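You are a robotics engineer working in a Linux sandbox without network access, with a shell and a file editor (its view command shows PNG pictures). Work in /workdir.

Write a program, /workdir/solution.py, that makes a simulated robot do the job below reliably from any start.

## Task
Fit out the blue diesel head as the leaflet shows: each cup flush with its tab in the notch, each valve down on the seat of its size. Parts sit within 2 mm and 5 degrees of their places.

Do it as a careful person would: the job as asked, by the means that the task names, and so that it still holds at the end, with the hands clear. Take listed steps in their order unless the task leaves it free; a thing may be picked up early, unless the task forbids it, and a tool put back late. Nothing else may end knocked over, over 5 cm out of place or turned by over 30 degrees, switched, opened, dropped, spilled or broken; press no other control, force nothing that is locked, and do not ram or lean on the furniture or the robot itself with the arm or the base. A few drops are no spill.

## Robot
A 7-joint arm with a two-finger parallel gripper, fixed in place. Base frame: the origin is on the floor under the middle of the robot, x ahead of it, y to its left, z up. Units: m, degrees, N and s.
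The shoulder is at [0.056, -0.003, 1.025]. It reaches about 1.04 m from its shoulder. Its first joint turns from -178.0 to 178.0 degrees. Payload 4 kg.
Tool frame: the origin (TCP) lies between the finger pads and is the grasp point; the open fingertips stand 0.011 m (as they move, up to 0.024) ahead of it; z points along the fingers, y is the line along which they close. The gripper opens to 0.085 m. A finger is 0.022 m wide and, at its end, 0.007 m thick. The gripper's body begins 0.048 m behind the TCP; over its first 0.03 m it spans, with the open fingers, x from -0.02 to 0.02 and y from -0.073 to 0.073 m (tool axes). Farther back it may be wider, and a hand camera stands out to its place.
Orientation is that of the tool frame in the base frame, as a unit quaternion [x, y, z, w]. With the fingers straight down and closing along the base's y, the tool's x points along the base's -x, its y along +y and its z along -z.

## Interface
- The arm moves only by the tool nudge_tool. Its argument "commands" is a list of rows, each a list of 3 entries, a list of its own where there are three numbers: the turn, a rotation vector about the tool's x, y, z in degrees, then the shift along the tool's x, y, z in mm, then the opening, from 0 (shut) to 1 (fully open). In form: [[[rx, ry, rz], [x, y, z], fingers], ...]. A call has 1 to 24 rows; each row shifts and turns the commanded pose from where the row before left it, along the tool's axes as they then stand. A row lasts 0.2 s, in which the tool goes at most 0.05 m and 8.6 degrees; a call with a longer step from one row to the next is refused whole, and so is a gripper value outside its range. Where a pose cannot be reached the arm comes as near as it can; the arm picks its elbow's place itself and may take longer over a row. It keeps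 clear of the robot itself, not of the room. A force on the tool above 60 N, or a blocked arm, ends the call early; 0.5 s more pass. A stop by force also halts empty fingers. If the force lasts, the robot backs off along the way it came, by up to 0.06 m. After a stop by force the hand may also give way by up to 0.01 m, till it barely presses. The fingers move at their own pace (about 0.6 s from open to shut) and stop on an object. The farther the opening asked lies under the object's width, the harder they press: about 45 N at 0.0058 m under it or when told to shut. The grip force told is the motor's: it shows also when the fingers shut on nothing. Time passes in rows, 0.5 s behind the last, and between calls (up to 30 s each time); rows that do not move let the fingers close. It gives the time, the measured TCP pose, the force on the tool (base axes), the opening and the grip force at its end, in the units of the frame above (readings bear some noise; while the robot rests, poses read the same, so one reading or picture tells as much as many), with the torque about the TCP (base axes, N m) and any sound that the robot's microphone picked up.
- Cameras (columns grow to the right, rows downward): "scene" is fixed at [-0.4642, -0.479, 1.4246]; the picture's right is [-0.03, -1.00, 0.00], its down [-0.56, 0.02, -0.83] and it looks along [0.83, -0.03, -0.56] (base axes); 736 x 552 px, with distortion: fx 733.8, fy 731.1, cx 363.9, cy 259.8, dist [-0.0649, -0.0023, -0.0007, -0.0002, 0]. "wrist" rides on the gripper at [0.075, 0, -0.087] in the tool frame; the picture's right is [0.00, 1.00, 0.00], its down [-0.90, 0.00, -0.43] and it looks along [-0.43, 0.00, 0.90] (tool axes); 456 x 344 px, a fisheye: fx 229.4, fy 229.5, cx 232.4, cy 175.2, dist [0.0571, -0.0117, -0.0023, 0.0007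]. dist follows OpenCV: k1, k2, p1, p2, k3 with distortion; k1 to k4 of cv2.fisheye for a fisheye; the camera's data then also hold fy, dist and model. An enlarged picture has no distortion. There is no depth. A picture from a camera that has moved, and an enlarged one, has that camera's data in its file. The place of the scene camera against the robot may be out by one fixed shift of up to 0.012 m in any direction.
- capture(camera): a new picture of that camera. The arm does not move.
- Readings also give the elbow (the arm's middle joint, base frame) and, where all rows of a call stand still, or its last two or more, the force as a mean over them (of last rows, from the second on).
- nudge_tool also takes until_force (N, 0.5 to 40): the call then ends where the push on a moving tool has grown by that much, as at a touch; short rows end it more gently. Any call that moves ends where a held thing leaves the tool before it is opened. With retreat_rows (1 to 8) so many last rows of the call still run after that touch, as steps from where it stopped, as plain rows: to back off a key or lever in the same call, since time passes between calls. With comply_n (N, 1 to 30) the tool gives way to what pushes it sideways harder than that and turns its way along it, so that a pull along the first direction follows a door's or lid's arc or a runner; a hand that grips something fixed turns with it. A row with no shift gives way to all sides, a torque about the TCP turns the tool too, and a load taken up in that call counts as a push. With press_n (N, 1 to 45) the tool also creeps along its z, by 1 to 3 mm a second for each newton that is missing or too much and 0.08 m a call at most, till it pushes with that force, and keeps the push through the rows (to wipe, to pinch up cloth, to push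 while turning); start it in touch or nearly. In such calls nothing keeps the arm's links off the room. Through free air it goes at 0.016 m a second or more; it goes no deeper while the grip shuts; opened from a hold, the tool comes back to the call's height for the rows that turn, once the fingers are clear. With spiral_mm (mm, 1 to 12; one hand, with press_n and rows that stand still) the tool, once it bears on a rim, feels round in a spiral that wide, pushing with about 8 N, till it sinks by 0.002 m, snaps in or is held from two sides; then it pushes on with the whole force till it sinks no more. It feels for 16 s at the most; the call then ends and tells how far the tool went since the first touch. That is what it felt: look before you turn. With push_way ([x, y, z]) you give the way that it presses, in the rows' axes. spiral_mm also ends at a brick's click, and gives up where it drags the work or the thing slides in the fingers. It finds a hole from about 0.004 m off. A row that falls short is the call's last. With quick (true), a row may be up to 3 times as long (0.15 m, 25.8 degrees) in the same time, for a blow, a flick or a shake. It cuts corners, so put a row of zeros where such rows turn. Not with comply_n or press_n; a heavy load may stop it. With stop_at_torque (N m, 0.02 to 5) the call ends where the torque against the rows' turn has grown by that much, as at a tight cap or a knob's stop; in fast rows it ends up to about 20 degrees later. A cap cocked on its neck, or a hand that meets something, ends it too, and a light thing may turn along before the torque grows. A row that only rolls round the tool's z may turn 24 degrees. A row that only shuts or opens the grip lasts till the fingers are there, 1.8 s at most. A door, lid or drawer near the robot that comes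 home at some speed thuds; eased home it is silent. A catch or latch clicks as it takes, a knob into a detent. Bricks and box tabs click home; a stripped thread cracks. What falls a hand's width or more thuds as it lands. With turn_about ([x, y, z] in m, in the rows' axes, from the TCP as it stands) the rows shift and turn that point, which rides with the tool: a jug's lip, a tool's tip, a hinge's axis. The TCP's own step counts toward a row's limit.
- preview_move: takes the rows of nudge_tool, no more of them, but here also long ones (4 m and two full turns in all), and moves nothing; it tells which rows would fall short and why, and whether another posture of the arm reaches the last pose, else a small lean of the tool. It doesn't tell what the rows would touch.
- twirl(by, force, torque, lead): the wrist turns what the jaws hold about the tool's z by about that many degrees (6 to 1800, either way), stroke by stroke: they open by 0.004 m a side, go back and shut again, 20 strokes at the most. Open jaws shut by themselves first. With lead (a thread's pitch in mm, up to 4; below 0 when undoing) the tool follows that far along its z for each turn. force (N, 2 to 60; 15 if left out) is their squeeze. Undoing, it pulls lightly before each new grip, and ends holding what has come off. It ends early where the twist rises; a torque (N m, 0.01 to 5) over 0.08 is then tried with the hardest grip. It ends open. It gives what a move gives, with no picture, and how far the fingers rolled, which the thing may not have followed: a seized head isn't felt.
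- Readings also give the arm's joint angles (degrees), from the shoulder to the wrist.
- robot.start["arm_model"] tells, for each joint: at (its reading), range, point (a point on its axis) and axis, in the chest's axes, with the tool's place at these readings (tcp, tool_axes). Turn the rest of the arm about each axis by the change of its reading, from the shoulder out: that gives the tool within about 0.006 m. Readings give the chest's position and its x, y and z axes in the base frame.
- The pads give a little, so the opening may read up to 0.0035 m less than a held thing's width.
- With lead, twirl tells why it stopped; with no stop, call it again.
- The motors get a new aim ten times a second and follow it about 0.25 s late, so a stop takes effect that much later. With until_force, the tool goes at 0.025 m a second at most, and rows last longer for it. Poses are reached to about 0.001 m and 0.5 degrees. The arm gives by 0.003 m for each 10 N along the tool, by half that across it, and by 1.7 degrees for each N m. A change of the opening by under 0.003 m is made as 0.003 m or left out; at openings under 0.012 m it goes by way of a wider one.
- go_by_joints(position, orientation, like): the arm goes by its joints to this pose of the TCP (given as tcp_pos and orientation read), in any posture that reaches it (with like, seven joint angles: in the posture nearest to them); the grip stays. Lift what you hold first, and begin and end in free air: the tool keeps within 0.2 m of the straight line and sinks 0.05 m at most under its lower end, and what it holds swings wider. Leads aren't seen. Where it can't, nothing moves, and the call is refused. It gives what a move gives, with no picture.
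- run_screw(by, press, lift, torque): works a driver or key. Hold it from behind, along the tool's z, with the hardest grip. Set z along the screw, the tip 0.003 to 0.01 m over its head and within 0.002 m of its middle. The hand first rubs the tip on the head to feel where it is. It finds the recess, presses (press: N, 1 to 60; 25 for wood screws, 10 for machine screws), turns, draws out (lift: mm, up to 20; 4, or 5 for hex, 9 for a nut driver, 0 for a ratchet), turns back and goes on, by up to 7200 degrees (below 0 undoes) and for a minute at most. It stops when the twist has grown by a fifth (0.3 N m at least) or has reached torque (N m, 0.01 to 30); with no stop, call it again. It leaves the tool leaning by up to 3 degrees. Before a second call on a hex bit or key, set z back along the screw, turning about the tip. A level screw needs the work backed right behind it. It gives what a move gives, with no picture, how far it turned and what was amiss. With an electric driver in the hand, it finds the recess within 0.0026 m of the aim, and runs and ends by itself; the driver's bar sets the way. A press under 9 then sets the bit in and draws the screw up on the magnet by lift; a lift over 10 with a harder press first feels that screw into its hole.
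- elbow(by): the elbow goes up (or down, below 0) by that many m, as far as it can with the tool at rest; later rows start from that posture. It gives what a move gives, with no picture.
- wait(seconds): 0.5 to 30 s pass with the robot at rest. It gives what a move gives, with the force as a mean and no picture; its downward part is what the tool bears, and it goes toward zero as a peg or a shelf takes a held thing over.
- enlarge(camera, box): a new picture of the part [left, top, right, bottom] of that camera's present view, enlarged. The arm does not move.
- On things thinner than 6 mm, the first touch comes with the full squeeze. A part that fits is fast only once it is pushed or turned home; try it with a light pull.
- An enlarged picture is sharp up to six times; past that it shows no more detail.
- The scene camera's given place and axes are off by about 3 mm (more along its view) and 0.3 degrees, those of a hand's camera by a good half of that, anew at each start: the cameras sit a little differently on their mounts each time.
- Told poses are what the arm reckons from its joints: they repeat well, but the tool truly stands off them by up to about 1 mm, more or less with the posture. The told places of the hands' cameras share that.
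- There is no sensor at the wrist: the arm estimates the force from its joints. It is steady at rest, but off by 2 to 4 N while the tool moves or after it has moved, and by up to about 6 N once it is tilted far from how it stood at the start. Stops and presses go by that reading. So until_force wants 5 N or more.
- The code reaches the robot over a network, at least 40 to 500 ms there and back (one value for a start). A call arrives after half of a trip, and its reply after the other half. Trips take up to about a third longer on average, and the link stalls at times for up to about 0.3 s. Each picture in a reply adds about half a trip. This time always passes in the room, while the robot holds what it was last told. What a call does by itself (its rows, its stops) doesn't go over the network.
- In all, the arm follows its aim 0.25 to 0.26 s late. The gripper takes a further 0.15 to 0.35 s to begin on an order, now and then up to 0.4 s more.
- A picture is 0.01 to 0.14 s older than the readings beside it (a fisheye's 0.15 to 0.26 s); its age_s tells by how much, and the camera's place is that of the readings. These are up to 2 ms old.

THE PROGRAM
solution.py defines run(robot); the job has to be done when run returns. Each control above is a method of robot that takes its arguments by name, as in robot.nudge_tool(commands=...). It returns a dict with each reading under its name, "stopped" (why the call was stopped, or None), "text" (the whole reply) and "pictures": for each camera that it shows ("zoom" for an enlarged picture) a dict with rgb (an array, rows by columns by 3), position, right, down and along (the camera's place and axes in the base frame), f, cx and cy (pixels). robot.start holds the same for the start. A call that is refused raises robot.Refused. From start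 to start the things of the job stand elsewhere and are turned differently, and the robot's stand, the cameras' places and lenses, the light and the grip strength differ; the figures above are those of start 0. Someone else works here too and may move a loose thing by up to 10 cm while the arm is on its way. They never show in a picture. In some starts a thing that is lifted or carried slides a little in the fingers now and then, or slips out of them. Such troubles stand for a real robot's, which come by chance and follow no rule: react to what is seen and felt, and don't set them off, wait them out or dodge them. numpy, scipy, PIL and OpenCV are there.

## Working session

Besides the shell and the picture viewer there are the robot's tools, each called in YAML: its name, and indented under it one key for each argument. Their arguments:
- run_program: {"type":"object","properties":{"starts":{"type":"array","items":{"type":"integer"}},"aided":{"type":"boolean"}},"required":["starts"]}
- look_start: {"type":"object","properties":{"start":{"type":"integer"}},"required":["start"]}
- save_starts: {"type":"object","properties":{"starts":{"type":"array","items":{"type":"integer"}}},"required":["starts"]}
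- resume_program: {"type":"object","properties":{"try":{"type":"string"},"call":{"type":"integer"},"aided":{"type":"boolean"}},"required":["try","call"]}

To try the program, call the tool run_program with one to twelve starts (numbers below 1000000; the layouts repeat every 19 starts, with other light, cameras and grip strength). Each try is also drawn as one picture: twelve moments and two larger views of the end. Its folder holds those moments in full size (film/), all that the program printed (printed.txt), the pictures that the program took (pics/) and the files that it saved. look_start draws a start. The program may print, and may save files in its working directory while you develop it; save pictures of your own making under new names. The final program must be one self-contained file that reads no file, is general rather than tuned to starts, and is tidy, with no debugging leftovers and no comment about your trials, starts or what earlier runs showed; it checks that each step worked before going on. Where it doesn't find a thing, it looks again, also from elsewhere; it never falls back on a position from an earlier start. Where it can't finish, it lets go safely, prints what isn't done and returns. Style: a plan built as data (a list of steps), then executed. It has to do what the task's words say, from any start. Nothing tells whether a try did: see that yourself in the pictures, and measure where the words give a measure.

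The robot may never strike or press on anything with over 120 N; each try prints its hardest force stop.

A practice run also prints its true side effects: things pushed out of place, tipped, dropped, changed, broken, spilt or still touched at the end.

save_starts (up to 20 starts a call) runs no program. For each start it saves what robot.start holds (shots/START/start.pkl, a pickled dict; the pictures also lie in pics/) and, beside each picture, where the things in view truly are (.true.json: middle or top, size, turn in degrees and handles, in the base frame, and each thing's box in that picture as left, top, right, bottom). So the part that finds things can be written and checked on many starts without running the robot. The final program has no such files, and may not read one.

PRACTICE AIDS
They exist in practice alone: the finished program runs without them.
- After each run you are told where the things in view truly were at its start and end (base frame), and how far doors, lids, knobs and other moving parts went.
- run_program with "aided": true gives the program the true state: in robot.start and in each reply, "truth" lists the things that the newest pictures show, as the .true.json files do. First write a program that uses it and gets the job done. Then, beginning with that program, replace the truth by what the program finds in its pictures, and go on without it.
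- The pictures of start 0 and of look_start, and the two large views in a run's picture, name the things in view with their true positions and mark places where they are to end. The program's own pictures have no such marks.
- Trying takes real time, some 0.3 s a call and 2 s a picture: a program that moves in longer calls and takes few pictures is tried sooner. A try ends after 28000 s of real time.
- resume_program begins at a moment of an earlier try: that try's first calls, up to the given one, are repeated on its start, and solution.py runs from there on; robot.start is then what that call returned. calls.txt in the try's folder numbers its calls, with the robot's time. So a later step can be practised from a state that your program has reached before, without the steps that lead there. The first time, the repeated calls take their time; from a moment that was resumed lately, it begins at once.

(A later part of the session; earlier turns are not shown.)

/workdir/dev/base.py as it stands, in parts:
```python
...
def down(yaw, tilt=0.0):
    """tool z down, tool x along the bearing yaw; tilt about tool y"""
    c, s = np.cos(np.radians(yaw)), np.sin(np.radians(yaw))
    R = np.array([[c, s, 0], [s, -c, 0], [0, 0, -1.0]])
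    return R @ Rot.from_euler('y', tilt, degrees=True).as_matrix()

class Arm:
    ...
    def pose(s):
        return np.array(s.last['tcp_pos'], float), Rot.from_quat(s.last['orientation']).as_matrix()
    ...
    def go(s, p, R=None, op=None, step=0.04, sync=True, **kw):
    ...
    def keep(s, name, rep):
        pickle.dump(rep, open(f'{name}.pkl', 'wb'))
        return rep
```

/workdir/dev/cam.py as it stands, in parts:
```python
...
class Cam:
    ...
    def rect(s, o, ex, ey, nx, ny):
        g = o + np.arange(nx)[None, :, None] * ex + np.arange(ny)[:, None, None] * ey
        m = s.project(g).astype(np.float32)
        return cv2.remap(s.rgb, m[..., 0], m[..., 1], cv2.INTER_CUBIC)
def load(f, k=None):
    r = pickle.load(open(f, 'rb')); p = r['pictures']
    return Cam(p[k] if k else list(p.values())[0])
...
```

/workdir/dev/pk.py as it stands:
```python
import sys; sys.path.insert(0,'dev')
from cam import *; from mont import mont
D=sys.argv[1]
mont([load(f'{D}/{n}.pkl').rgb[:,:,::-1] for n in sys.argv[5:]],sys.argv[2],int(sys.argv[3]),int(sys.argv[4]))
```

View /workdir/pics/a.jpg

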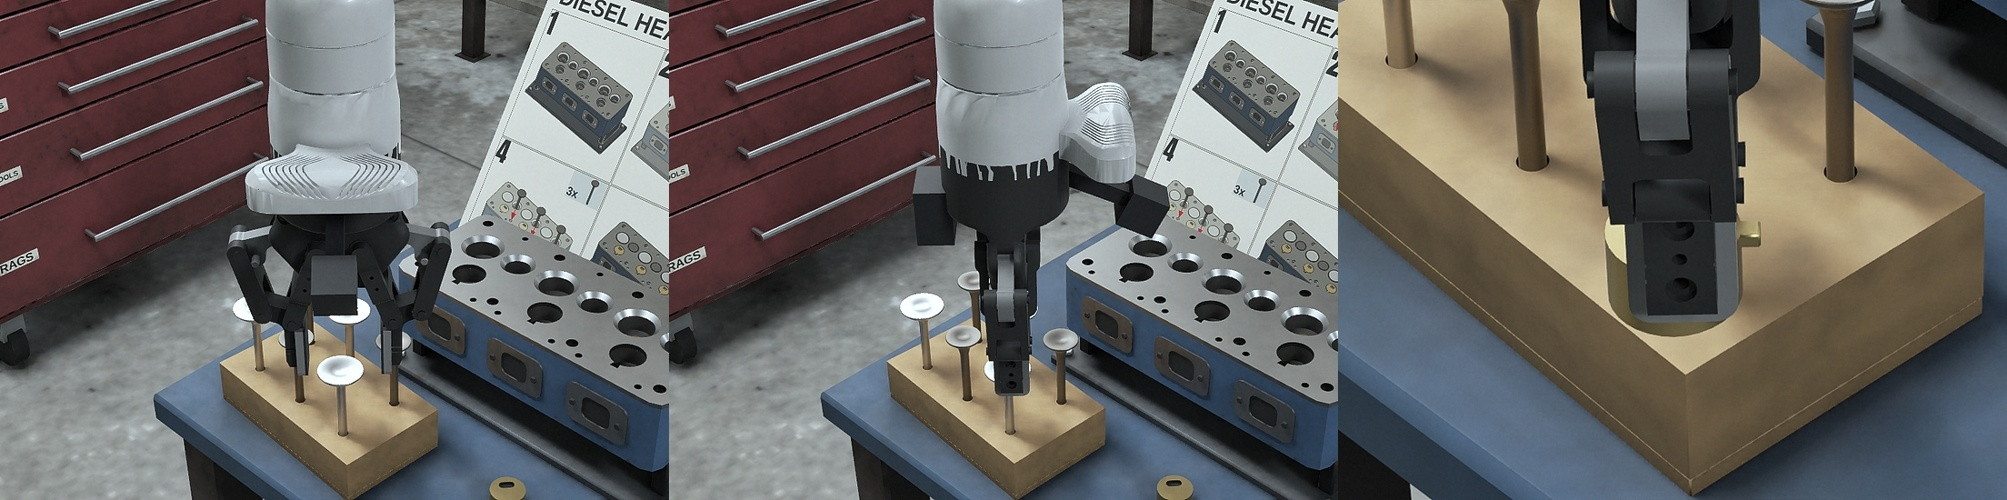

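View /workdir/pics/b.jpg

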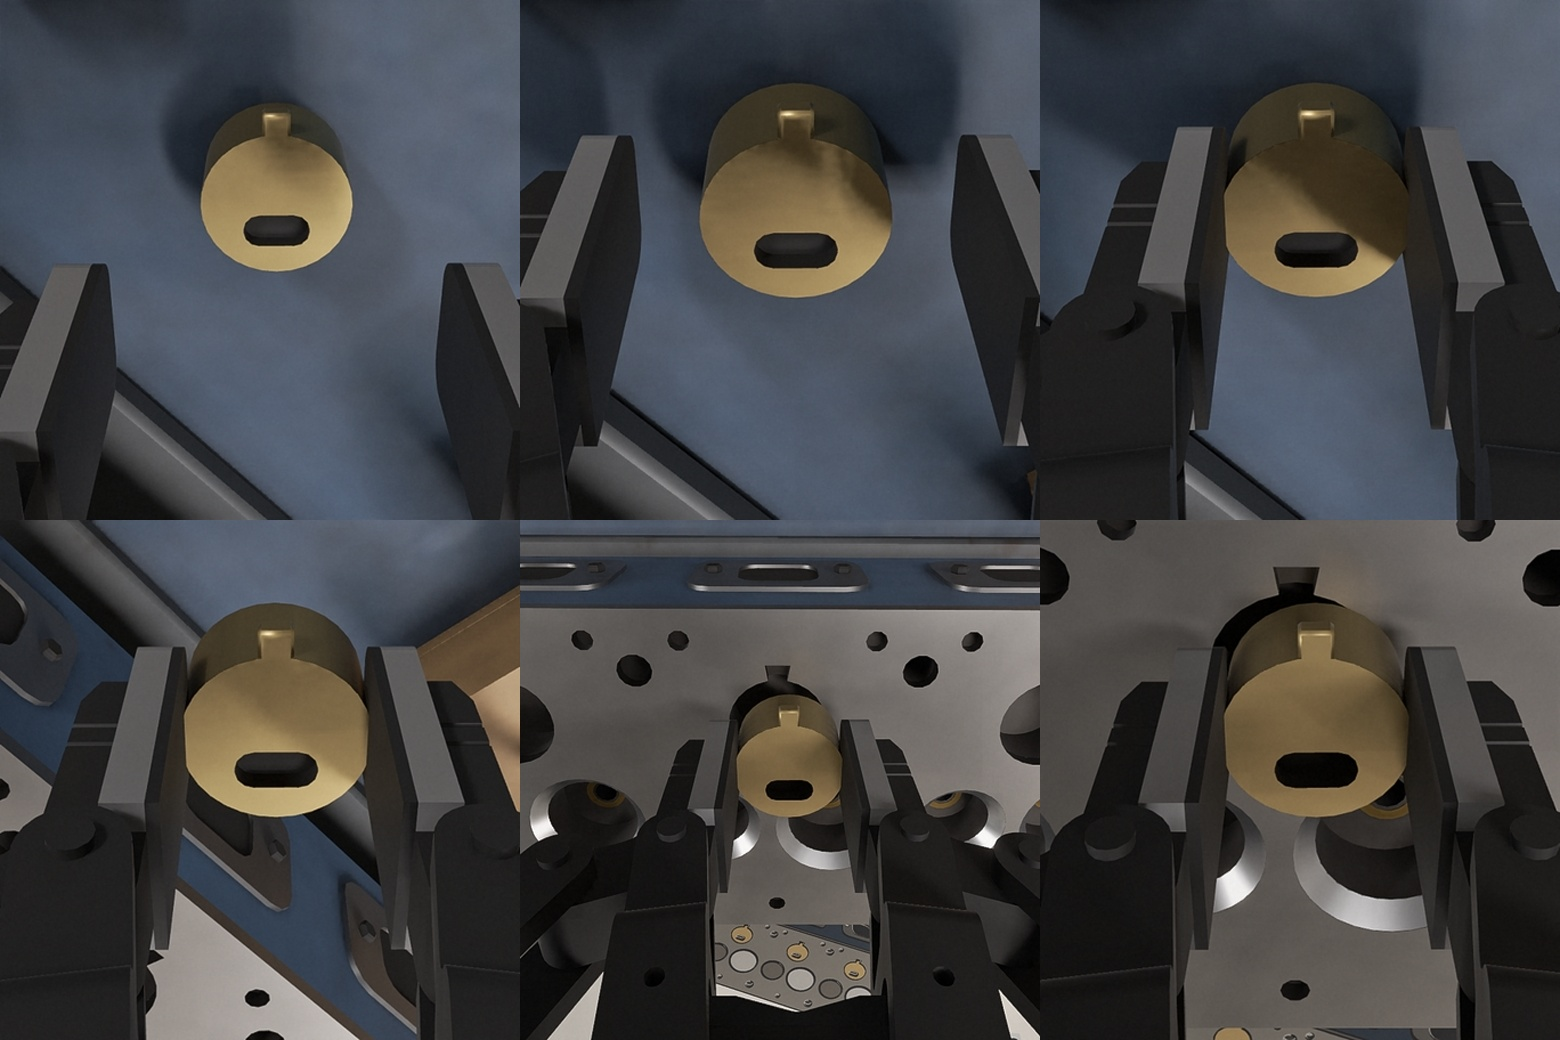

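```bash
cd /workdir; cat > dev/e3.py <<'EOF'
def run(robot):
    a = Arm(robot)
    import builtins
    def q(p, R=None, n=1, tag=''):
        R = a.R if R is None else R
        rows = a.rows(a.p, a.R, np.array(p), R, a.open) + [[[0,0,0],[0,0,0],a.open]] * (n - 1)
        a.last = robot.nudge_tool(commands=rows); a.p, a.R = np.array(p), R
        return np.array(a.last['tcp_pos'])
    o = np.array([0.307, -0.600, 0.92])
    a.go(o, down(135), sync=False)
    for name, d in (('tan', np.array([0.89, 0.456, 0])), ('rad', np.array([0.456, -0.89, 0]))):
        seq = list(np.arange(0, 3.01, 0.2)) + list(np.arange(2.8, -0.01, -0.2))
        print(name, ' '.join('%.1f:%.1f' % (s, (q(o + d * s / 1000) - o) @ d * 1000) for s in seq))
    print('repeat from offset')
    for off in ([0, 0, 10], [5, 2.5, 10], [-5, -2.5, 10]):
        res = []
        for s in (0, 0, 0.2, 0.4, 0.6, 0.8, 1.0, 1.2, 0.6, 0):
            t = o + np.array([s, 0, 0]) / 1000
            q(t + np.array(off) / 1000); m = q(t)
            res.append('%.1f:%s' % (s, np.round((m - t) * 1000, 1).tolist()))
        print(off, *res)
    print('wait'); 
    for i in range(4): print(robot.wait(seconds=2)['tcp_pos'], end=' ')
    print('descent')
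    for i in range(14):
        t = o - [0, 0, 0.002 * i]; m = q(t); print(np.round((m - t) * 1000, 1).tolist(), end=' ')
    print()
    for op in (0.0, 0.33, 0.42, 0.55):
        a.go([0.3262 - 0.7083*0.03 + 0.7059*0.04, -0.6195 + 0.7059*0.03 + 0.7083*0.04, 0.89], down(135), op=op, sync=False)
        a.go(a.p - [0, 0, 0.02], sync=False, step=0.001, until_force=5)
        print('touch', op, a.last['tcp_pos'], a.last['force'])
        a.p, a.R = a.pose()
EOF
cat dev/base.py dev/e3.py > solution.py
```

```text
(no output)
```

run_program:
  starts: [0]

```text
start 0: the program ran to its end; ended at 143 s after 149 calls; force stops 0; side effects: none; picture: runs/004_start0/film.png
truly, at the start (base frame, m): large intake valve middle [0.329, -0.446, 0.795], turned -139.0 degrees; small exhaust valve middle [0.371, -0.41, 0.795], turned -139.0 degrees; precombustion cup middle [0.206, -0.569, 0.749], turned -86.0 degrees; large intake valve middle [0.335, -0.369, 0.795], turned -139.0 degrees; small exhaust valve middle [0.287, -0.482, 0.795], turned -139.0 degrees; precombustion cup middle [0.156, -0.616, 0.749], turned -154.0 degrees; large intake valve middle [0.252, -0.441, 0.795], turned -139.0 degrees; small exhaust valve middle [0.294, -0.405, 0.795], turned -139.0 degrees; precombustion cup middle [0.136, -0.787, 0.749], turned -68.0 degrees; valve block middle [0.311, -0.426, 0.76], turned -139.0 degrees
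truly, at the end (base frame, m): large intake valve middle [0.329, -0.446, 0.795], turned -139.0 degrees; small exhaust valve middle [0.371, -0.41, 0.795], turned -139.0 degrees; precombustion cup middle [0.206, -0.569, 0.749], turned -86.0 degrees; large intake valve middle [0.335, -0.369, 0.795], turned -139.0 degrees; small exhaust valve middle [0.287, -0.482, 0.795], turned -139.0 degrees; precombustion cup middle [0.156, -0.616, 0.749], turned -154.0 degrees; large intake valve middle [0.252, -0.441, 0.795], turned -139.0 degrees; small exhaust valve middle [0.294, -0.405, 0.795], turned -139.0 degrees; precombustion cup middle [0.136, -0.787, 0.749], turned -68.0 degrees; valve block middle [0.311, -0.426, 0.76], turned -139.0 degrees; leaflet middle [0.46, -0.75, 0.873], turned -137.0 degrees; new gear middle [0.066, -0.903, 0.778], turned -135.0 degrees
 -0.6002, 0.9192] [0.3052, -0.6002, 0.9192] [0.3053, -0.6002, 0.9192] [0.3053, -0.6002, 0.9192] descent
[-1.8, -0.2, -0.8] [-0.5, 0.2, -1.1] [-0.3, 0.0, -0.9] [-0.4, 0.0, -0.6] [-0.5, -0.2, -1.4] [-0.7, -0.2, -0.2] [-0.8, 0.0, -0.8] [-0.6, 0.1, -0.8] [-0.7, -0.1, -1.6] [-0.9, -0.3, -0.6] [-0.9, -0.6, -1.4] [-0.6, -0.3, -0.4] [-1.0, -0.1, -0.6] [-0.8, 0.0, -0.7] 
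go [ 0.3332 -0.57    0.89  ] err mm [-1.39 -0.21 -1.  ] deg [ 0.11 -0.04  0.03] F [-1.7, 0.6, 0.8] w 0.0 None [] 123.6 [-58.4, 51.8, 15.1, 55.0, -12.2, 74.4, -153.9]
go [ 0.3332 -0.57    0.87  ] err mm [-1.09  0.29  8.6 ] deg [ 0.11 -0.04  0.03] F [-2.9, -0.9, 1.2] w 0.0 stopped in row 16: the force on the tool changed by as much as was asked; the commanded pose now lies on the row's line, as far along as the tool got [] 127.4 [-58.3, 52.3, 15.2, 56.0, -12.5, 73.1, -153.7]
touch 0.0 [0.3321, -0.5697, 0.8786] [-2.9, -0.9, 1.2]
go [ 0.3332 -0.57    0.89  ] err mm [-0.19 -0.61 -0.2 ] deg [ 0.11 -0.04  0.03] F [-2.2, -0.9, -1.0] w 0.0279 None [] 128.7 [-58.3, 51.9, 15.4, 54.7, -12.4, 74.8, -153.9]
go [ 0.3332 -0.57    0.87  ] err mm [ 0.11 -0.81  8.5 ] deg [0.   0.   0.03] F [-1.6, -1.2, 0.9] w 0.0279 stopped in row 16: the force on the tool changed by as much as was asked; the commanded pose now lies on the row's line, as far along as the tool got [] 132.4 [-58.2, 52.5, 15.5, 55.5, -12.7, 73.4, -153.7]
touch 0.33 [0.3333, -0.5708, 0.8785] [-1.6, -1.2, 0.9]
go [ 0.3332 -0.57    0.89  ] err mm [-0.09  0.59 -0.2 ] deg [0.   0.   0.03] F [-1.0, -1.1, -0.9] w 0.036 None [] 133.7 [-58.1, 51.8, 15.7, 54.9, -12.7, 74.7, -153.8]
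go [ 0.3332 -0.57    0.87  ] err mm [-0.19  0.29  7.9 ] deg [0.04 0.11 0.03] F [-1.5, 0.1, 0.7] w 0.036 stopped in row 16: the force on the tool changed by as much as was asked; the commanded pose now lies on the row's line, as far along as the tool got [] 137.5 [-58.0, 52.4, 15.8, 55.9, -13.0, 73.2, -153.5]
touch 0.42 [0.333, -0.5697, 0.8779] [-1.5, 0.1, 0.7]
go [ 0.3332 -0.57    0.89  ] err mm [-0.29  0.49 -0.6 ] deg [0.04 0.11 0.03] F [-1.5, -0.1, -0.6] w 0.0468 None [] 138.8 [-58.0, 51.8, 16.0, 55.0, -12.9, 74.7, -153.6]
go [ 0.3332 -0.57    0.87  ] err mm [-0.39 -0.21  6.5 ] deg [0.04 0.11 0.03] F [-0.5, 1.3, -0.5] w 0.0471 stopped in row 18: the force on the tool changed by as much as was asked; the commanded pose now lies on the row's line, as far along as the tool got [] 143.1 [-58.0, 52.6, 16.0, 55.9, -13.2, 73.1, -153.4]
touch 0.55 [0.3328, -0.5702, 0.8765] [-0.5, 1.3, -0.5]
```

```bash
cd /workdir; cat runs/004_start0/printed.txt | cut -c1-700
```

```text
go [ 0.307 -0.6    0.92 ] err mm [-0.3 -0.5 -0.8] deg [0.04 0.11 0.03] F [-1.0, -0.8, 1.0] w 0.0853 None [] 2.2 [-62.3, 53.8, 16.0, 45.2, -12.8, 82.4, -151.4]
tan 0.0:0.1 0.2:0.1 0.4:0.1 0.6:0.1 0.8:0.1 1.0:0.9 1.2:0.8 1.4:0.8 1.6:0.8 1.8:2.0 2.0:1.9 2.2:1.9 2.4:1.9 2.6:1.9 2.8:3.1 3.0:3.1 2.8:3.1 2.6:3.1 2.4:1.9 2.2:2.1 2.0:2.0 1.8:2.0 1.6:2.0 1.4:0.6 1.2:0.7 1.0:0.7 0.8:0.7 0.6:0.7 0.4:-0.3 0.2:-0.2 -0.0:-0.1
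rad 0.0:-0.4 0.2:-0.4 0.4:-0.4 0.6:0.5 0.8:0.4 1.0:0.4 1.2:0.4 1.4:0.4 1.6:1.5 1.8:1.4 2.0:1.7 2.2:1.7 2.4:2.8 2.6:2.8 2.8:2.8 3.0:2.8 2.8:2.8 2.6:2.8 2.4:2.8 2.2:2.8 2.0:2.2 1.8:2.1 1.6:1.1 1.4:1.1 1.2:1.1 1.0:1.1 0.8:1.1 0.6:-0.3 0.4:-0.1 0.2:-0.1 -0.0:-0.1
repeat from offset
[0, 0, 10] 0.0:[-0.6, 0.8, -1.3] 0.0:[-0.2, -0.2, -0.8] 0.2:[-0.6, 0.1, -0.6] 0.4:[-0.6, 0.1, -0.7] 0.6:[-0.9, 0.5, -1.0] 0.8:[-0.9, 0.3, -0.3] 1.0:[-0.5, 0.2, -0.3] 1.2:[-0.6, 0.0, -1.5] 0.6:[-0.7, -0.3, -0.7] 0.0:[-0.9, -0.4, -0.8]
[5, 2.5, 10] 0.0:[-0.7, 0.2, -0.8] 0.0:[-0.5, 0.0, -0.5] 0.2:[-1.0, 0.2, -1.5] 0.4:[-0.4, 0.4, -1.0] 0.6:[-1.2, 0.3, -0.6] 0.8:[-1.3, 0.7, -0.9] 1.0:[-1.1, -0.2, -0.9] 1.2:[-1.6, 0.1, -0.8] 0.6:[-1.1, 0.9, -1.1] 0.0:[-0.9, 0.9, -1.3]
[-5, -2.5, 10] 0.0:[-1.5, 0.4, -1.3] 0.0:[-1.6, 0.5, -1.1] 0.2:[-0.8, 0.0, -1.0] 0.4:[-1.7, 0.2, -0.9] 0.6:[-1.3, 0.0, -1.3] 0.8:[-1.3, -0.2, -1.3] 1.0:[-1.6, -0.2, -1.5] 1.2:[-1.6, -0.5, -1.5] 0.6:[-1.7, -0.5, -0.6] 0.0:[-2.1, -0.4, -0.6]
wait
[0.3052, -0.6002, 0.9192] [0.3052, -0.6002, 0.9192] [0.3053, -0.6002, 0.9192] [0.3053, -0.6002, 0.9192] descent
[-1.8, -0.2, -0.8] [-0.5, 0.2, -1.1] [-0.3, 0.0, -0.9] [-0.4, 0.0, -0.6] [-0.5, -0.2, -1.4] [-0.7, -0.2, -0.2] [-0.8, 0.0, -0.8] [-0.6, 0.1, -0.8] [-0.7, -0.1, -1.6] [-0.9, -0.3, -0.6] [-0.9, -0.6, -1.4] [-0.6, -0.3, -0.4] [-1.0, -0.1, -0.6] [-0.8, 0.0, -0.7] 
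go [ 0.3332 -0.57    0.89  ] err mm [-1.39 -0.21 -1.  ] deg [ 0.11 -0.04  0.03] F [-1.7, 0.6, 0.8] w 0.0 None [] 123.6 [-58.4, 51.8, 15.1, 55.0, -12.2, 74.4, -153.9]
go [ 0.3332 -0.57    0.87  ] err mm [-1.09  0.29  8.6 ] deg [ 0.11 -0.04  0.03] F [-2.9, -0.9, 1.2] w 0.0 stopped in row 16: the force on the tool changed by as much as was asked; the commanded pose now lies on the row's line, as far along as the tool got [] 127.4 [-58.3, 52.3, 15.2, 56.0, -12.5, 73.1, -153.7]
touch 0.0 [0.3321, -0.5697, 0.8786] [-2.9, -0.9, 1.2]
go [ 0.3332 -0.57    0.89  ] err mm [-0.19 -0.61 -0.2 ] deg [ 0.11 -0.04  0.03] F [-2.2, -0.9, -1.0] w 0.0279 None [] 128.7 [-58.3, 51.9, 15.4, 54.7, -12.4, 74.8, -153.9]
go [ 0.3332 -0.57    0.87  ] err mm [ 0.11 -0.81  8.5 ] deg [0.   0.   0.03] F [-1.6, -1.2, 0.9] w 0.0279 stopped in row 16: the force on the tool changed by as much as was asked; the commanded pose now lies on the row's line, as far along as the tool got [] 132.4 [-58.2, 52.5, 15.5, 55.5, -12.7, 73.4, -153.7]
touch 0.33 [0.3333, -0.5708, 0.8785] [-1.6, -1.2, 0.9]
go [ 0.3332 -0.57    0.89  ] err mm [-0.09  0.59 -0.2 ] deg [0.   0.   0.03] F [-1.0, -1.1, -0.9] w 0.036 None [] 133.7 [-58.1, 51.8, 15.7, 54.9, -12.7, 74.7, -153.8]
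go [ 0.3332 -0.57    0.87  ] err mm [-0.19  0.29  7.9 ] deg [0.04 0.11 0.03] F [-1.5, 0.1, 0.7] w 0.036 stopped in row 16: the force on the tool changed by as much as was asked; the commanded pose now lies on the row's line, as far along as the tool got [] 137.5 [-58.0, 52.4, 15.8, 55.9, -13.0, 73.2, -153.5]
touch 0.42 [0.333, -0.5697, 0.8779] [-1.5, 0.1, 0.7]
go [ 0.3332 -0.57    0.89  ] err mm [-0.29  0.49 -0.6 ] deg [0.04 0.11 0.03] F [-1.5, -0.1, -0.6] w 0.0468 None [] 138.8 [-58.0, 51.8, 16.0, 55.0, -12.9, 74.7, -153.6]
go [ 0.3332 -0.57    0.87  ] err mm [-0.39 -0.21  6.5 ] deg [0.04 0.11 0.03] F [-0.5, 1.3, -0.5] w 0.0471 stopped in row 18: the force on the tool changed by as much as was asked; the commanded pose now lies on the row's line, as far along as the tool got [] 143.1 [-58.0, 52.6, 16.0, 55.9, -13.2, 73.1, -153.4]
touch 0.55 [0.3328, -0.5702, 0.8765] [-0.5, 1.3, -0.5]
```

```bash
cd /workdir; cat > dev/e4.py <<'EOF'
def run(robot):
    a = Arm(robot)
    def still(n=1): 
        a.last = robot.nudge_tool(commands=[[[0,0,0],[0,0,0],a.open]]*n)
        print('still', a.last['tcp_pos'], a.last['orientation'], a.last['force'], a.last['width'], a.last['finger_force'], a.last['time_s'])
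    s = robot.start['pictures']['scene']
    def sc2(name, dz, h):
        p = a.pose()[0]
        d = p + [0,0,dz] - s['position']; z = d @ s['along']
        u, v = s['cx'] + s['f'] * d @ s['right'] / z, s['cy'] + s['f'] * d @ s['down'] / z
        a.keep(name, robot.enlarge(camera='scene', box=[int(max(0,u-h*4/3)), int(max(0,v-h)), int(u+h*4/3), int(v+h)]))
    c = np.array([0.329, -0.446, 0.844]); R = down(135)
    a.go(c + [0.03, -0.03, 0.09], R, sync=False, op=0.6)
    a.keep('v0', robot.enlarge(camera='wrist', box=[120, 20, 344, 244]))
    a.go(c + [0, 0, 0.05], R, sync=False)
    a.keep('v1', robot.enlarge(camera='wrist', box=[160, 120, 304, 264]))
    a.go(c + [0, 0, 0.0175], R, sync=False, step=0.01)
    a.keep('v2', robot.enlarge(camera='wrist', box=[160, 130, 304, 274]))
    a.open = 0.0; still(); still()
    a.keep('v3', robot.enlarge(camera='wrist', box=[160, 130, 304, 274]))
    a.go(c + [0, 0, 0.06], R, sync=False, step=0.01)
    a.go(c + [0, 0, 0.15], R, sync=False)
    a.keep('v4', robot.enlarge(camera='wrist', box=[160, 130, 304, 274]))
    sc2('v5', -0.065, 52)
    o = np.array([0.3262, -0.6195, 0.8545]); u = np.array([0.7059, 0.7083, 0]); v = np.array([-0.7083, 0.7059, 0])
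    t = o - v * 0.012 + u * 0.0185
    a.go(t + [0, 0, 0.13], sync=False)
    a.keep('v6', robot.enlarge(camera='wrist', box=[150, 100, 314, 264]))
    a.go(t + [0, 0, 0.108], sync=False)
    a.keep('v7', robot.enlarge(camera='wrist', box=[150, 100, 314, 264]))
    a.keep('v8', robot.enlarge(camera='wrist', box=[194, 130, 270, 206]))
    sc2('v9', -0.065, 52)
    a.go(t + [0, 0, 0.05], sync=False, step=0.004, until_force=5)
    print(a.last['text'])
    a.keep('v10', robot.enlarge(camera='wrist', box=[150, 100, 314, 264]))
    print([x for x in a.last['truth'] if 'large' in x['name']])
    a.last = robot.nudge_tool(commands=[[[0,0,0],[0,0,0],0]]*4, press_n=8, spiral_mm=3)
    print(a.last['text'])
    a.keep('v11', robot.enlarge(camera='wrist', box=[150, 100, 314, 264]))
    print([x for x in a.last['truth'] if 'large' in x['name']])
EOF
cat dev/base.py dev/e4.py > solution.py
```

```text
(no output)
```

run_program:
  starts: [0]
  aided: true

```text
start 0: the program ran to its end; ended at 29 s after 23 calls; force stops 0; side effects: diesel intake is still touched; picture: runs/005_start0/film.png
truly, at the start (base frame, m): large intake valve middle [0.329, -0.446, 0.795], turned -139.0 degrees; small exhaust valve middle [0.371, -0.41, 0.795], turned -139.0 degrees; precombustion cup middle [0.206, -0.569, 0.749], turned -86.0 degrees; large intake valve middle [0.335, -0.369, 0.795], turned -139.0 degrees; small exhaust valve middle [0.287, -0.482, 0.795], turned -139.0 degrees; precombustion cup middle [0.156, -0.616, 0.749], turned -154.0 degrees; large intake valve middle [0.252, -0.441, 0.795], turned -139.0 degrees; small exhaust valve middle [0.294, -0.405, 0.795], turned -139.0 degrees; precombustion cup middle [0.136, -0.787, 0.749],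 turned -68.0 degrees; valve block middle [0.311, -0.426, 0.76], turned -139.0 degrees
truly, at the end (base frame, m): large intake valve middle [0.347, -0.618, 0.812], turned -148.0 degrees; small exhaust valve middle [0.371, -0.41, 0.795], turned -139.0 degrees; precombustion cup middle [0.206, -0.569, 0.749], turned -86.0 degrees; large intake valve middle [0.335, -0.369, 0.795], turned -139.0 degrees; small exhaust valve middle [0.287, -0.482, 0.795], turned -139.0 degrees; precombustion cup middle [0.156, -0.616, 0.749], turned -154.0 degrees; large intake valve middle [0.252, -0.441, 0.795], turned -139.0 degrees; small exhaust valve middle [0.294, -0.405, 0.795], turned -139.0 degrees; precombustion cup middle [0.136, -0.787, 0.749], turned -68.0 degrees; leaflet middle [0.46, -0.75, 0.873], turned -137.0 degrees; valve block middle [0.311, -0.426, 0.76], turned -139.0 degrees; new gear middle [0.066, -0.903, 0.778], turned -135.0 degrees
60.7, 15.1, 21.6, -13.3, 98.4, -157.1]
go [ 0.3478 -0.6149  0.9045] err mm [-0.76  0.57 47.8 ] deg [-0.17  0.19  0.13] F [-0.9, -0.5, 1.5] w 0.0347 stopped in row 5: the force on the tool changed by as much as was asked; the commanded pose now lies on the row's line, as far along as the tool got [] 15.9 [-62.2, 60.4, 15.2, 24.4, -13.3, 96.1, -156.7]
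time_s: 15.9
tcp_pos: [0.347, -0.6143, 0.9523]
orientation: [0.384, 0.924, 0.002, -0.001]
force: [-0.9, -0.5, 1.5]
wrist_torque: [0.22, -0.2, 0.07]
width: 0.0347
finger_force: 42.6
joint angles: [-62.2, 60.4, 15.2, 24.4, -13.3, 96.1, -156.7]
elbow: [0.2259, -0.3271, 1.231]
joints allow a turn about the tool's z of: [20.0, -340.0]
chest position: [-0.0, -0.0001, 1.0247]
chest axes: [[1.0, 0.0, 0.0], [0.0, 1.0, 0.0], [0.0, 0.0, 1.0]]
stopped in row 5: the force on the tool changed by as much as was asked; the commanded pose now lies on the row's line, as far along as the tool got
[{'name': 'large intake valve', 'centre': [0.348, -0.614, 0.886], 'size': [0.036, 0.036, 0.098], 'yaw': -146.0, 'tilt': 0, 'foot_top_z': [0.837, 0.935]}, {'name': 'large intake valve', 'centre': [0.335, -0.369, 0.795], 'size': [0.036, 0.036, 0.098], 'yaw': -139.0, 'tilt': 0, 'foot_top_z': [0.746, 0.844]}, {'name': 'large intake valve', 'centre': [0.252, -0.441, 0.795], 'size': [0.036, 0.036, 0.098], 'yaw': -139.0, 'tilt': 0, 'foot_top_z': [0.746, 0.844]}]
time_s: 29.2
tcp_pos: [0.3462, -0.6177, 0.8783]
orientation: [0.383, 0.924, 0.0, -0.002]
force: [-0.3, 1.7, 1.4]
mean force: [-0.47, 0.22, 4.4]
wrist_torque: [-0.3, 0.1, -0.16]
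width: 0.0344
finger_force: 42.0
joint angles: [-60.9, 61.5, 15.7, 36.0, -13.6, 83.8, -154.9]
elbow: [0.2353, -0.327, 1.2241]
joints allow a turn about the tool's z of: [20.0, -350.0]
the tool went since the first touch: [-0.0007, -0.0035, -0.0741]
chest position: [-0.0, -0.0001, 1.0247]
chest axes: [[1.0, 0.0, 0.0], [0.0, 1.0, 0.0], [0.0, 0.0, 1.0]]
stopped in row 4: it sank and bears again, or is held from two sides; the commanded pose is now the measured one
[{'name': 'large intake valve', 'centre': [0.347, -0.618, 0.812], 'size': [0.036, 0.036, 0.098], 'yaw': -148.0, 'tilt': 1, 'foot_top_z': [0.763, 0.861]}, {'name': 'large intake valve', 'centre': [0.335, -0.369, 0.795], 'size': [0.036, 0.036, 0.098], 'yaw': -139.0, 'tilt': 0, 'foot_top_z': [0.746, 0.844]}, {'name': 'large intake valve', 'centre': [0.252, -0.441, 0.795], 'size': [0.036, 0.036, 0.098], 'yaw': -139.0, 'tilt': 0, 'foot_top_z': [0.746, 0.844]}]
```

```bash
cd /workdir; D=runs/005_start0; head -12 $D/printed.txt | cut -c1-150; python3 dev/pk.py $D pics/a.jpg 3 520 v0 v1 v2 v3 v4 v6 v7 v8 v11;  python3 dev/pk.py $D pics/b.jpg 2 552 v5 v9
```

```text
go [ 0.359 -0.476  0.934] err mm [-0.5 -1.  -1.3] deg [-0.12  0.3   0.28] F [0.5, -0.3, 1.6] w 0.0512 None [] 2.0 [-50.6, 39.8, 14.2, 70.5, -9.6, 71.1
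go [ 0.329 -0.446  0.894] err mm [ 0.   0.  -0.6] deg [-0.11  0.04  0.13] F [-1.8, -1.6, 0.0] w 0.0512 None [] 3.1 [-50.5, 36.8, 14.4, 84.5, -10.0, 60
go [ 0.329  -0.446   0.8615] err mm [-0.9 -0.2 -0.7] deg [-0.17  0.19  0.13] F [0.5, -0.4, 0.6] w 0.0512 None [] 4.6 [-50.6, 39.3, 14.3, 86.6, -11.0, 
still [0.328, -0.4461, 0.8613] [0.384, 0.924, 0.002, -0.001] [0.4, -0.3, 0.4] 0.0353 44.8 6.7
still [0.328, -0.4461, 0.8613] [0.384, 0.924, 0.002, -0.001] [0.4, -0.3, 0.4] 0.0353 44.7 7.5
go [ 0.329 -0.446  0.904] err mm [-0.7  0.7 -0.3] deg [-0.17  0.19  0.13] F [-2.3, -1.5, -2.1] w 0.0353 None [] 9.2 [-50.7, 36.0, 14.0, 83.7, -9.3, 61
go [ 0.329 -0.446  0.994] err mm [-0.5  0.1 -0.2] deg [-0.02  0.26  0.13] F [0.1, -0.3, 0.4] w 0.0347 None [] 10.4 [-49.8, 31.4, 16.1, 74.3, -8.6, 75.
go [ 0.3478 -0.6149  0.9845] err mm [-0.16  0.27 -0.5 ] deg [-0.17  0.19  0.13] F [-1.2, 0.4, -0.1] w 0.0347 None [] 12.8 [-63.4, 62.7, 15.0, 13.3, -1
go [ 0.3478 -0.6149  0.9625] err mm [-0.36  0.17  1.2 ] deg [0.   0.   0.13] F [-1.0, -0.2, -0.3] w 0.0347 None [] 13.9 [-62.5, 60.7, 15.1, 21.6, -13.
go [ 0.3478 -0.6149  0.9045] err mm [-0.76  0.57 47.8 ] deg [-0.17  0.19  0.13] F [-0.9, -0.5, 1.5] w 0.0347 stopped in row 5: the force on the tool c
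time_s: 15.9
tcp_pos: [0.347, -0.6143, 0.9523]
```

View /workdir/pics/a.jpg

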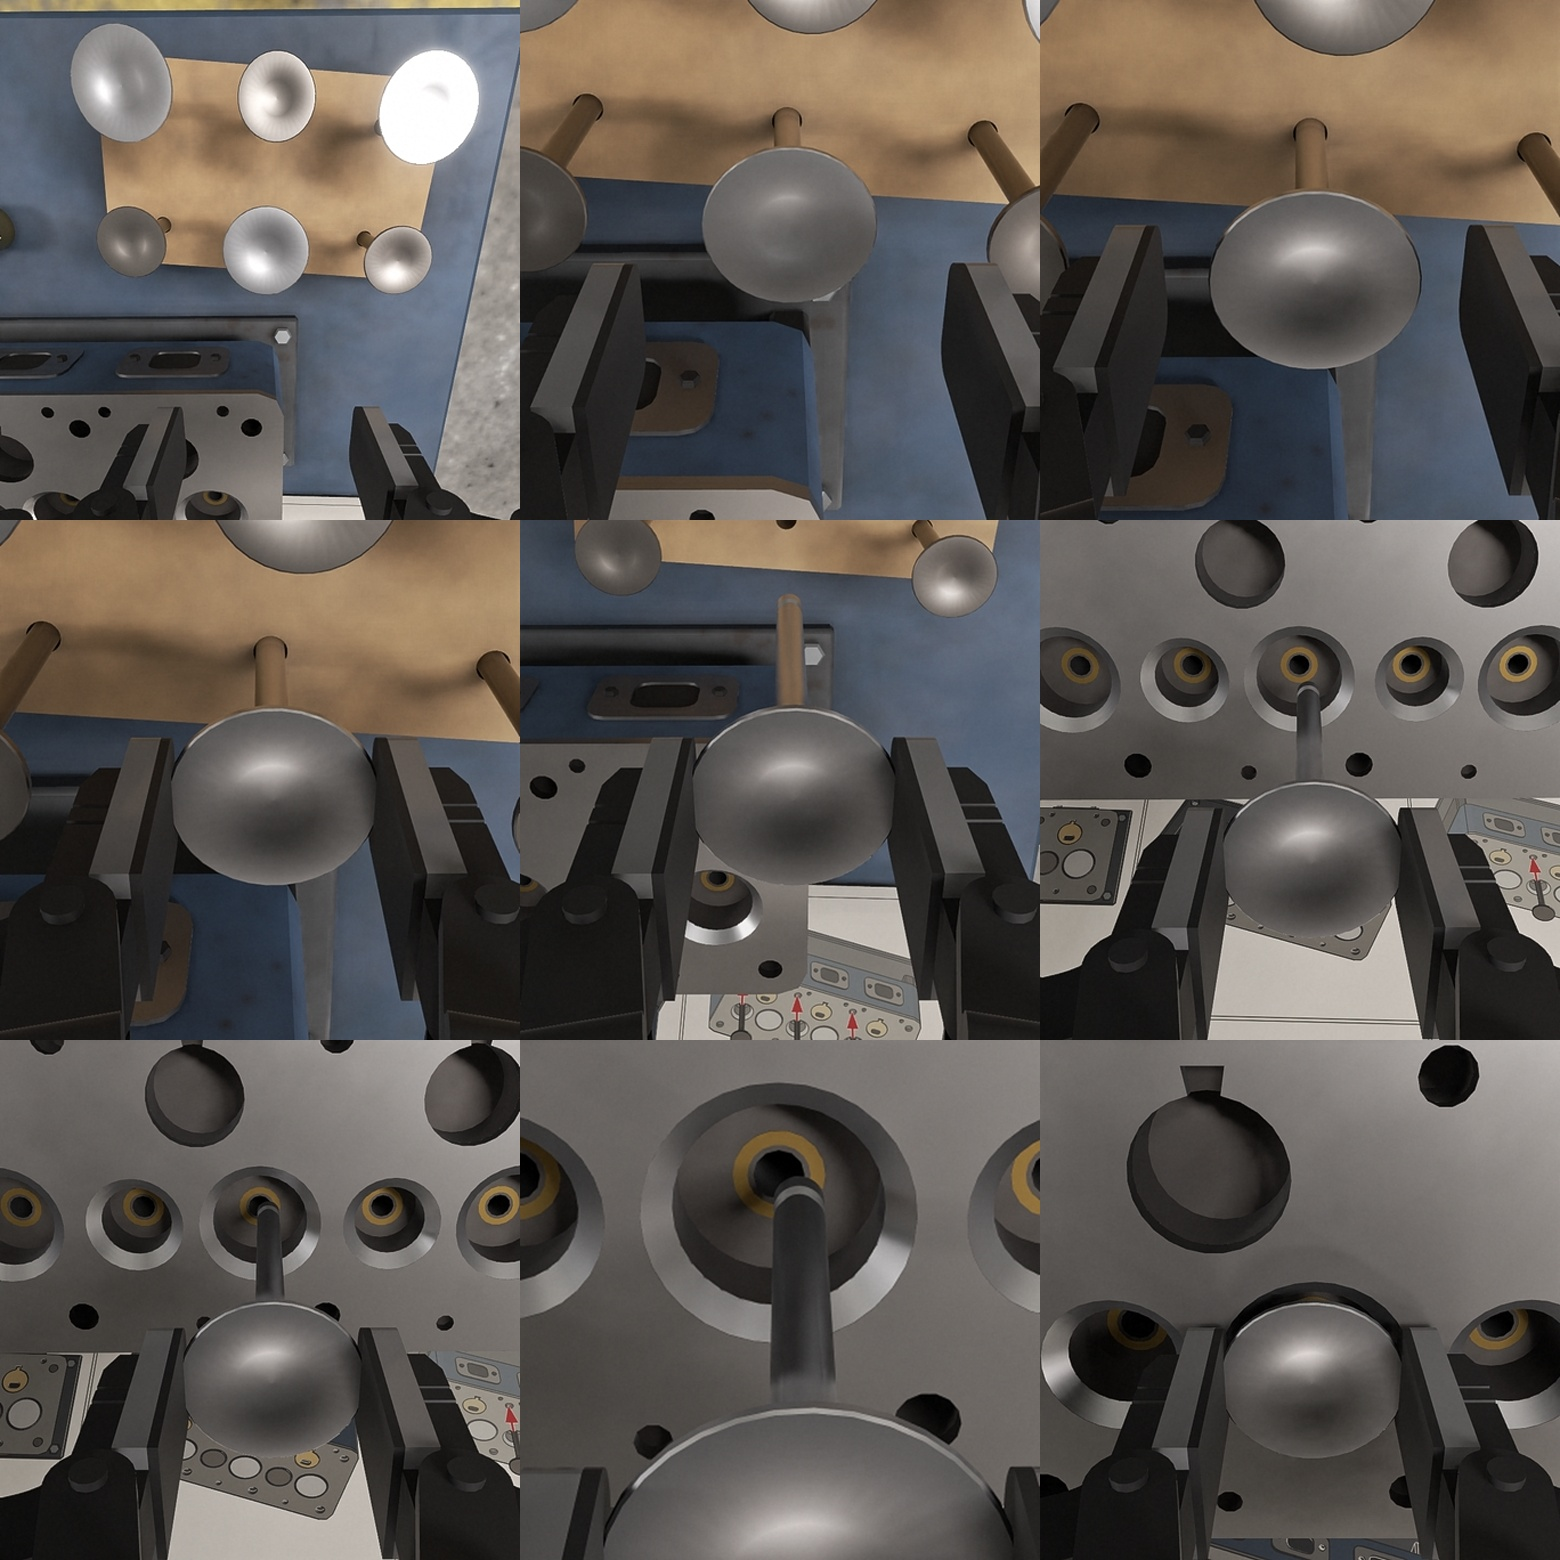

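View /workdir/pics/b.jpg

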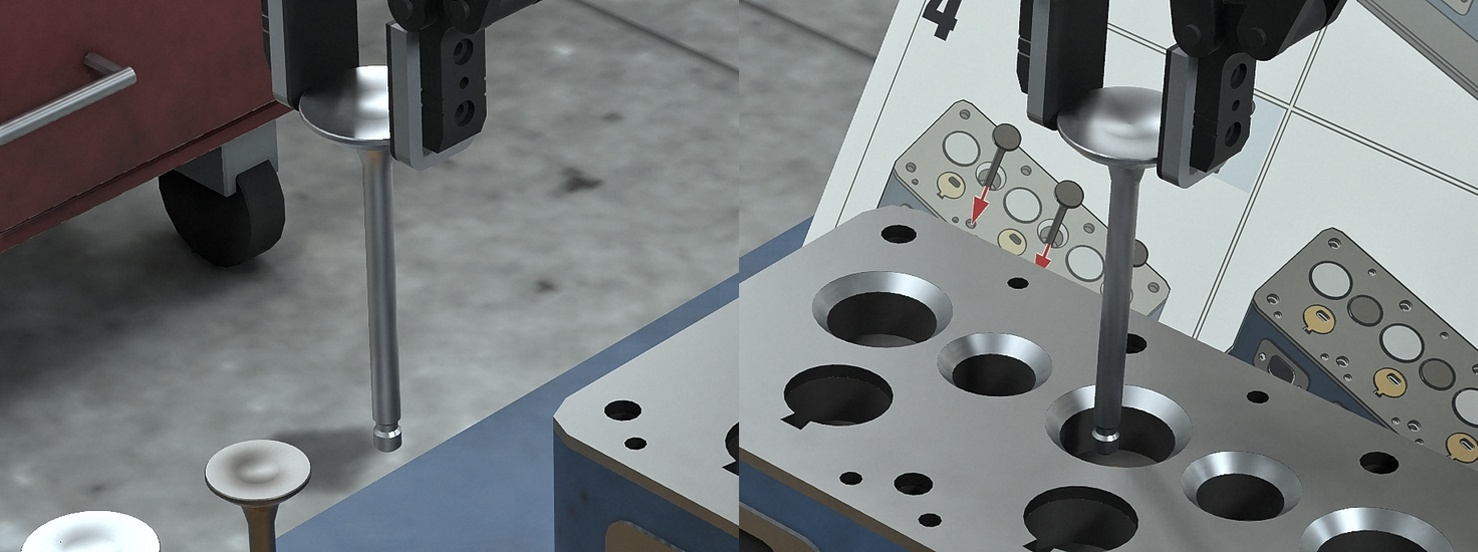

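```bash
cd /workdir; cat > dev/t3.py <<'EOF'
import sys; sys.path.insert(0,'dev')
from cam import *
from scipy.spatial.transform import Rotation as Rot
D='runs/003_start0/'
def grid(im,step,off=0):
    im=im.copy()
    for x in range(0,im.shape[1],step): cv2.line(im,(x,0),(x,im.shape[0]),(255,0,0) if (x//step)%5==0 else (0,120,120),1)
    for y in range(0,im.shape[0],step): cv2.line(im,(0,y),(im.shape[1],y),(255,0,0) if (y//step)%5==0 else (0,120,120),1)
    return im
# gripper side-on and front-on, on the plane through the tool axis
out=[]
for n,ax in (('g1',np.array([0,-1.,0])),('g0',np.array([0,-1.,0]))):
    r=pickle.load(open(D+n+'.pkl','rb')); c=Cam(r['pictures']['zoom']); p=np.array([0.15,-0.45,0.9495])
    s=0.0004
    im=c.rect(p-ax*0.15+[0,0,0.25],ax*s,np.array([0,0,-s]),750,750)
    im=np.clip(255*(im/255.)**0.6,0,255).astype(np.uint8)
    out.append(cv2.addWeighted(im,0.7,grid(im,25),0.3,0))
cv2.imwrite('pics/a.jpg',np.hstack(out)[:,:,::-1])
out=[]
c=load(D+'c1.pkl'); s=0.00006; a=np.radians(184); ex=np.array([np.cos(a),np.sin(a),0]); ey=np.array([-ex[1],ex[0],0])
o=np.array([0.206,-0.569,0.758])
im=c.rect(o-ey*0.024*-1+ex*0.024,-ey*s,-ex*s,800,800); out.append(im)
c=load(D+'c2.pkl'); im=c.rect(o-ey*0.024*-1+ex*0.024,-ey*s,-ex*s,800,800); out.append(im)
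cv2.imwrite('pics/b.jpg',np.hstack(out)[:,:,::-1])
EOF
python3 dev/t3.py
```

```text
(no output)
```

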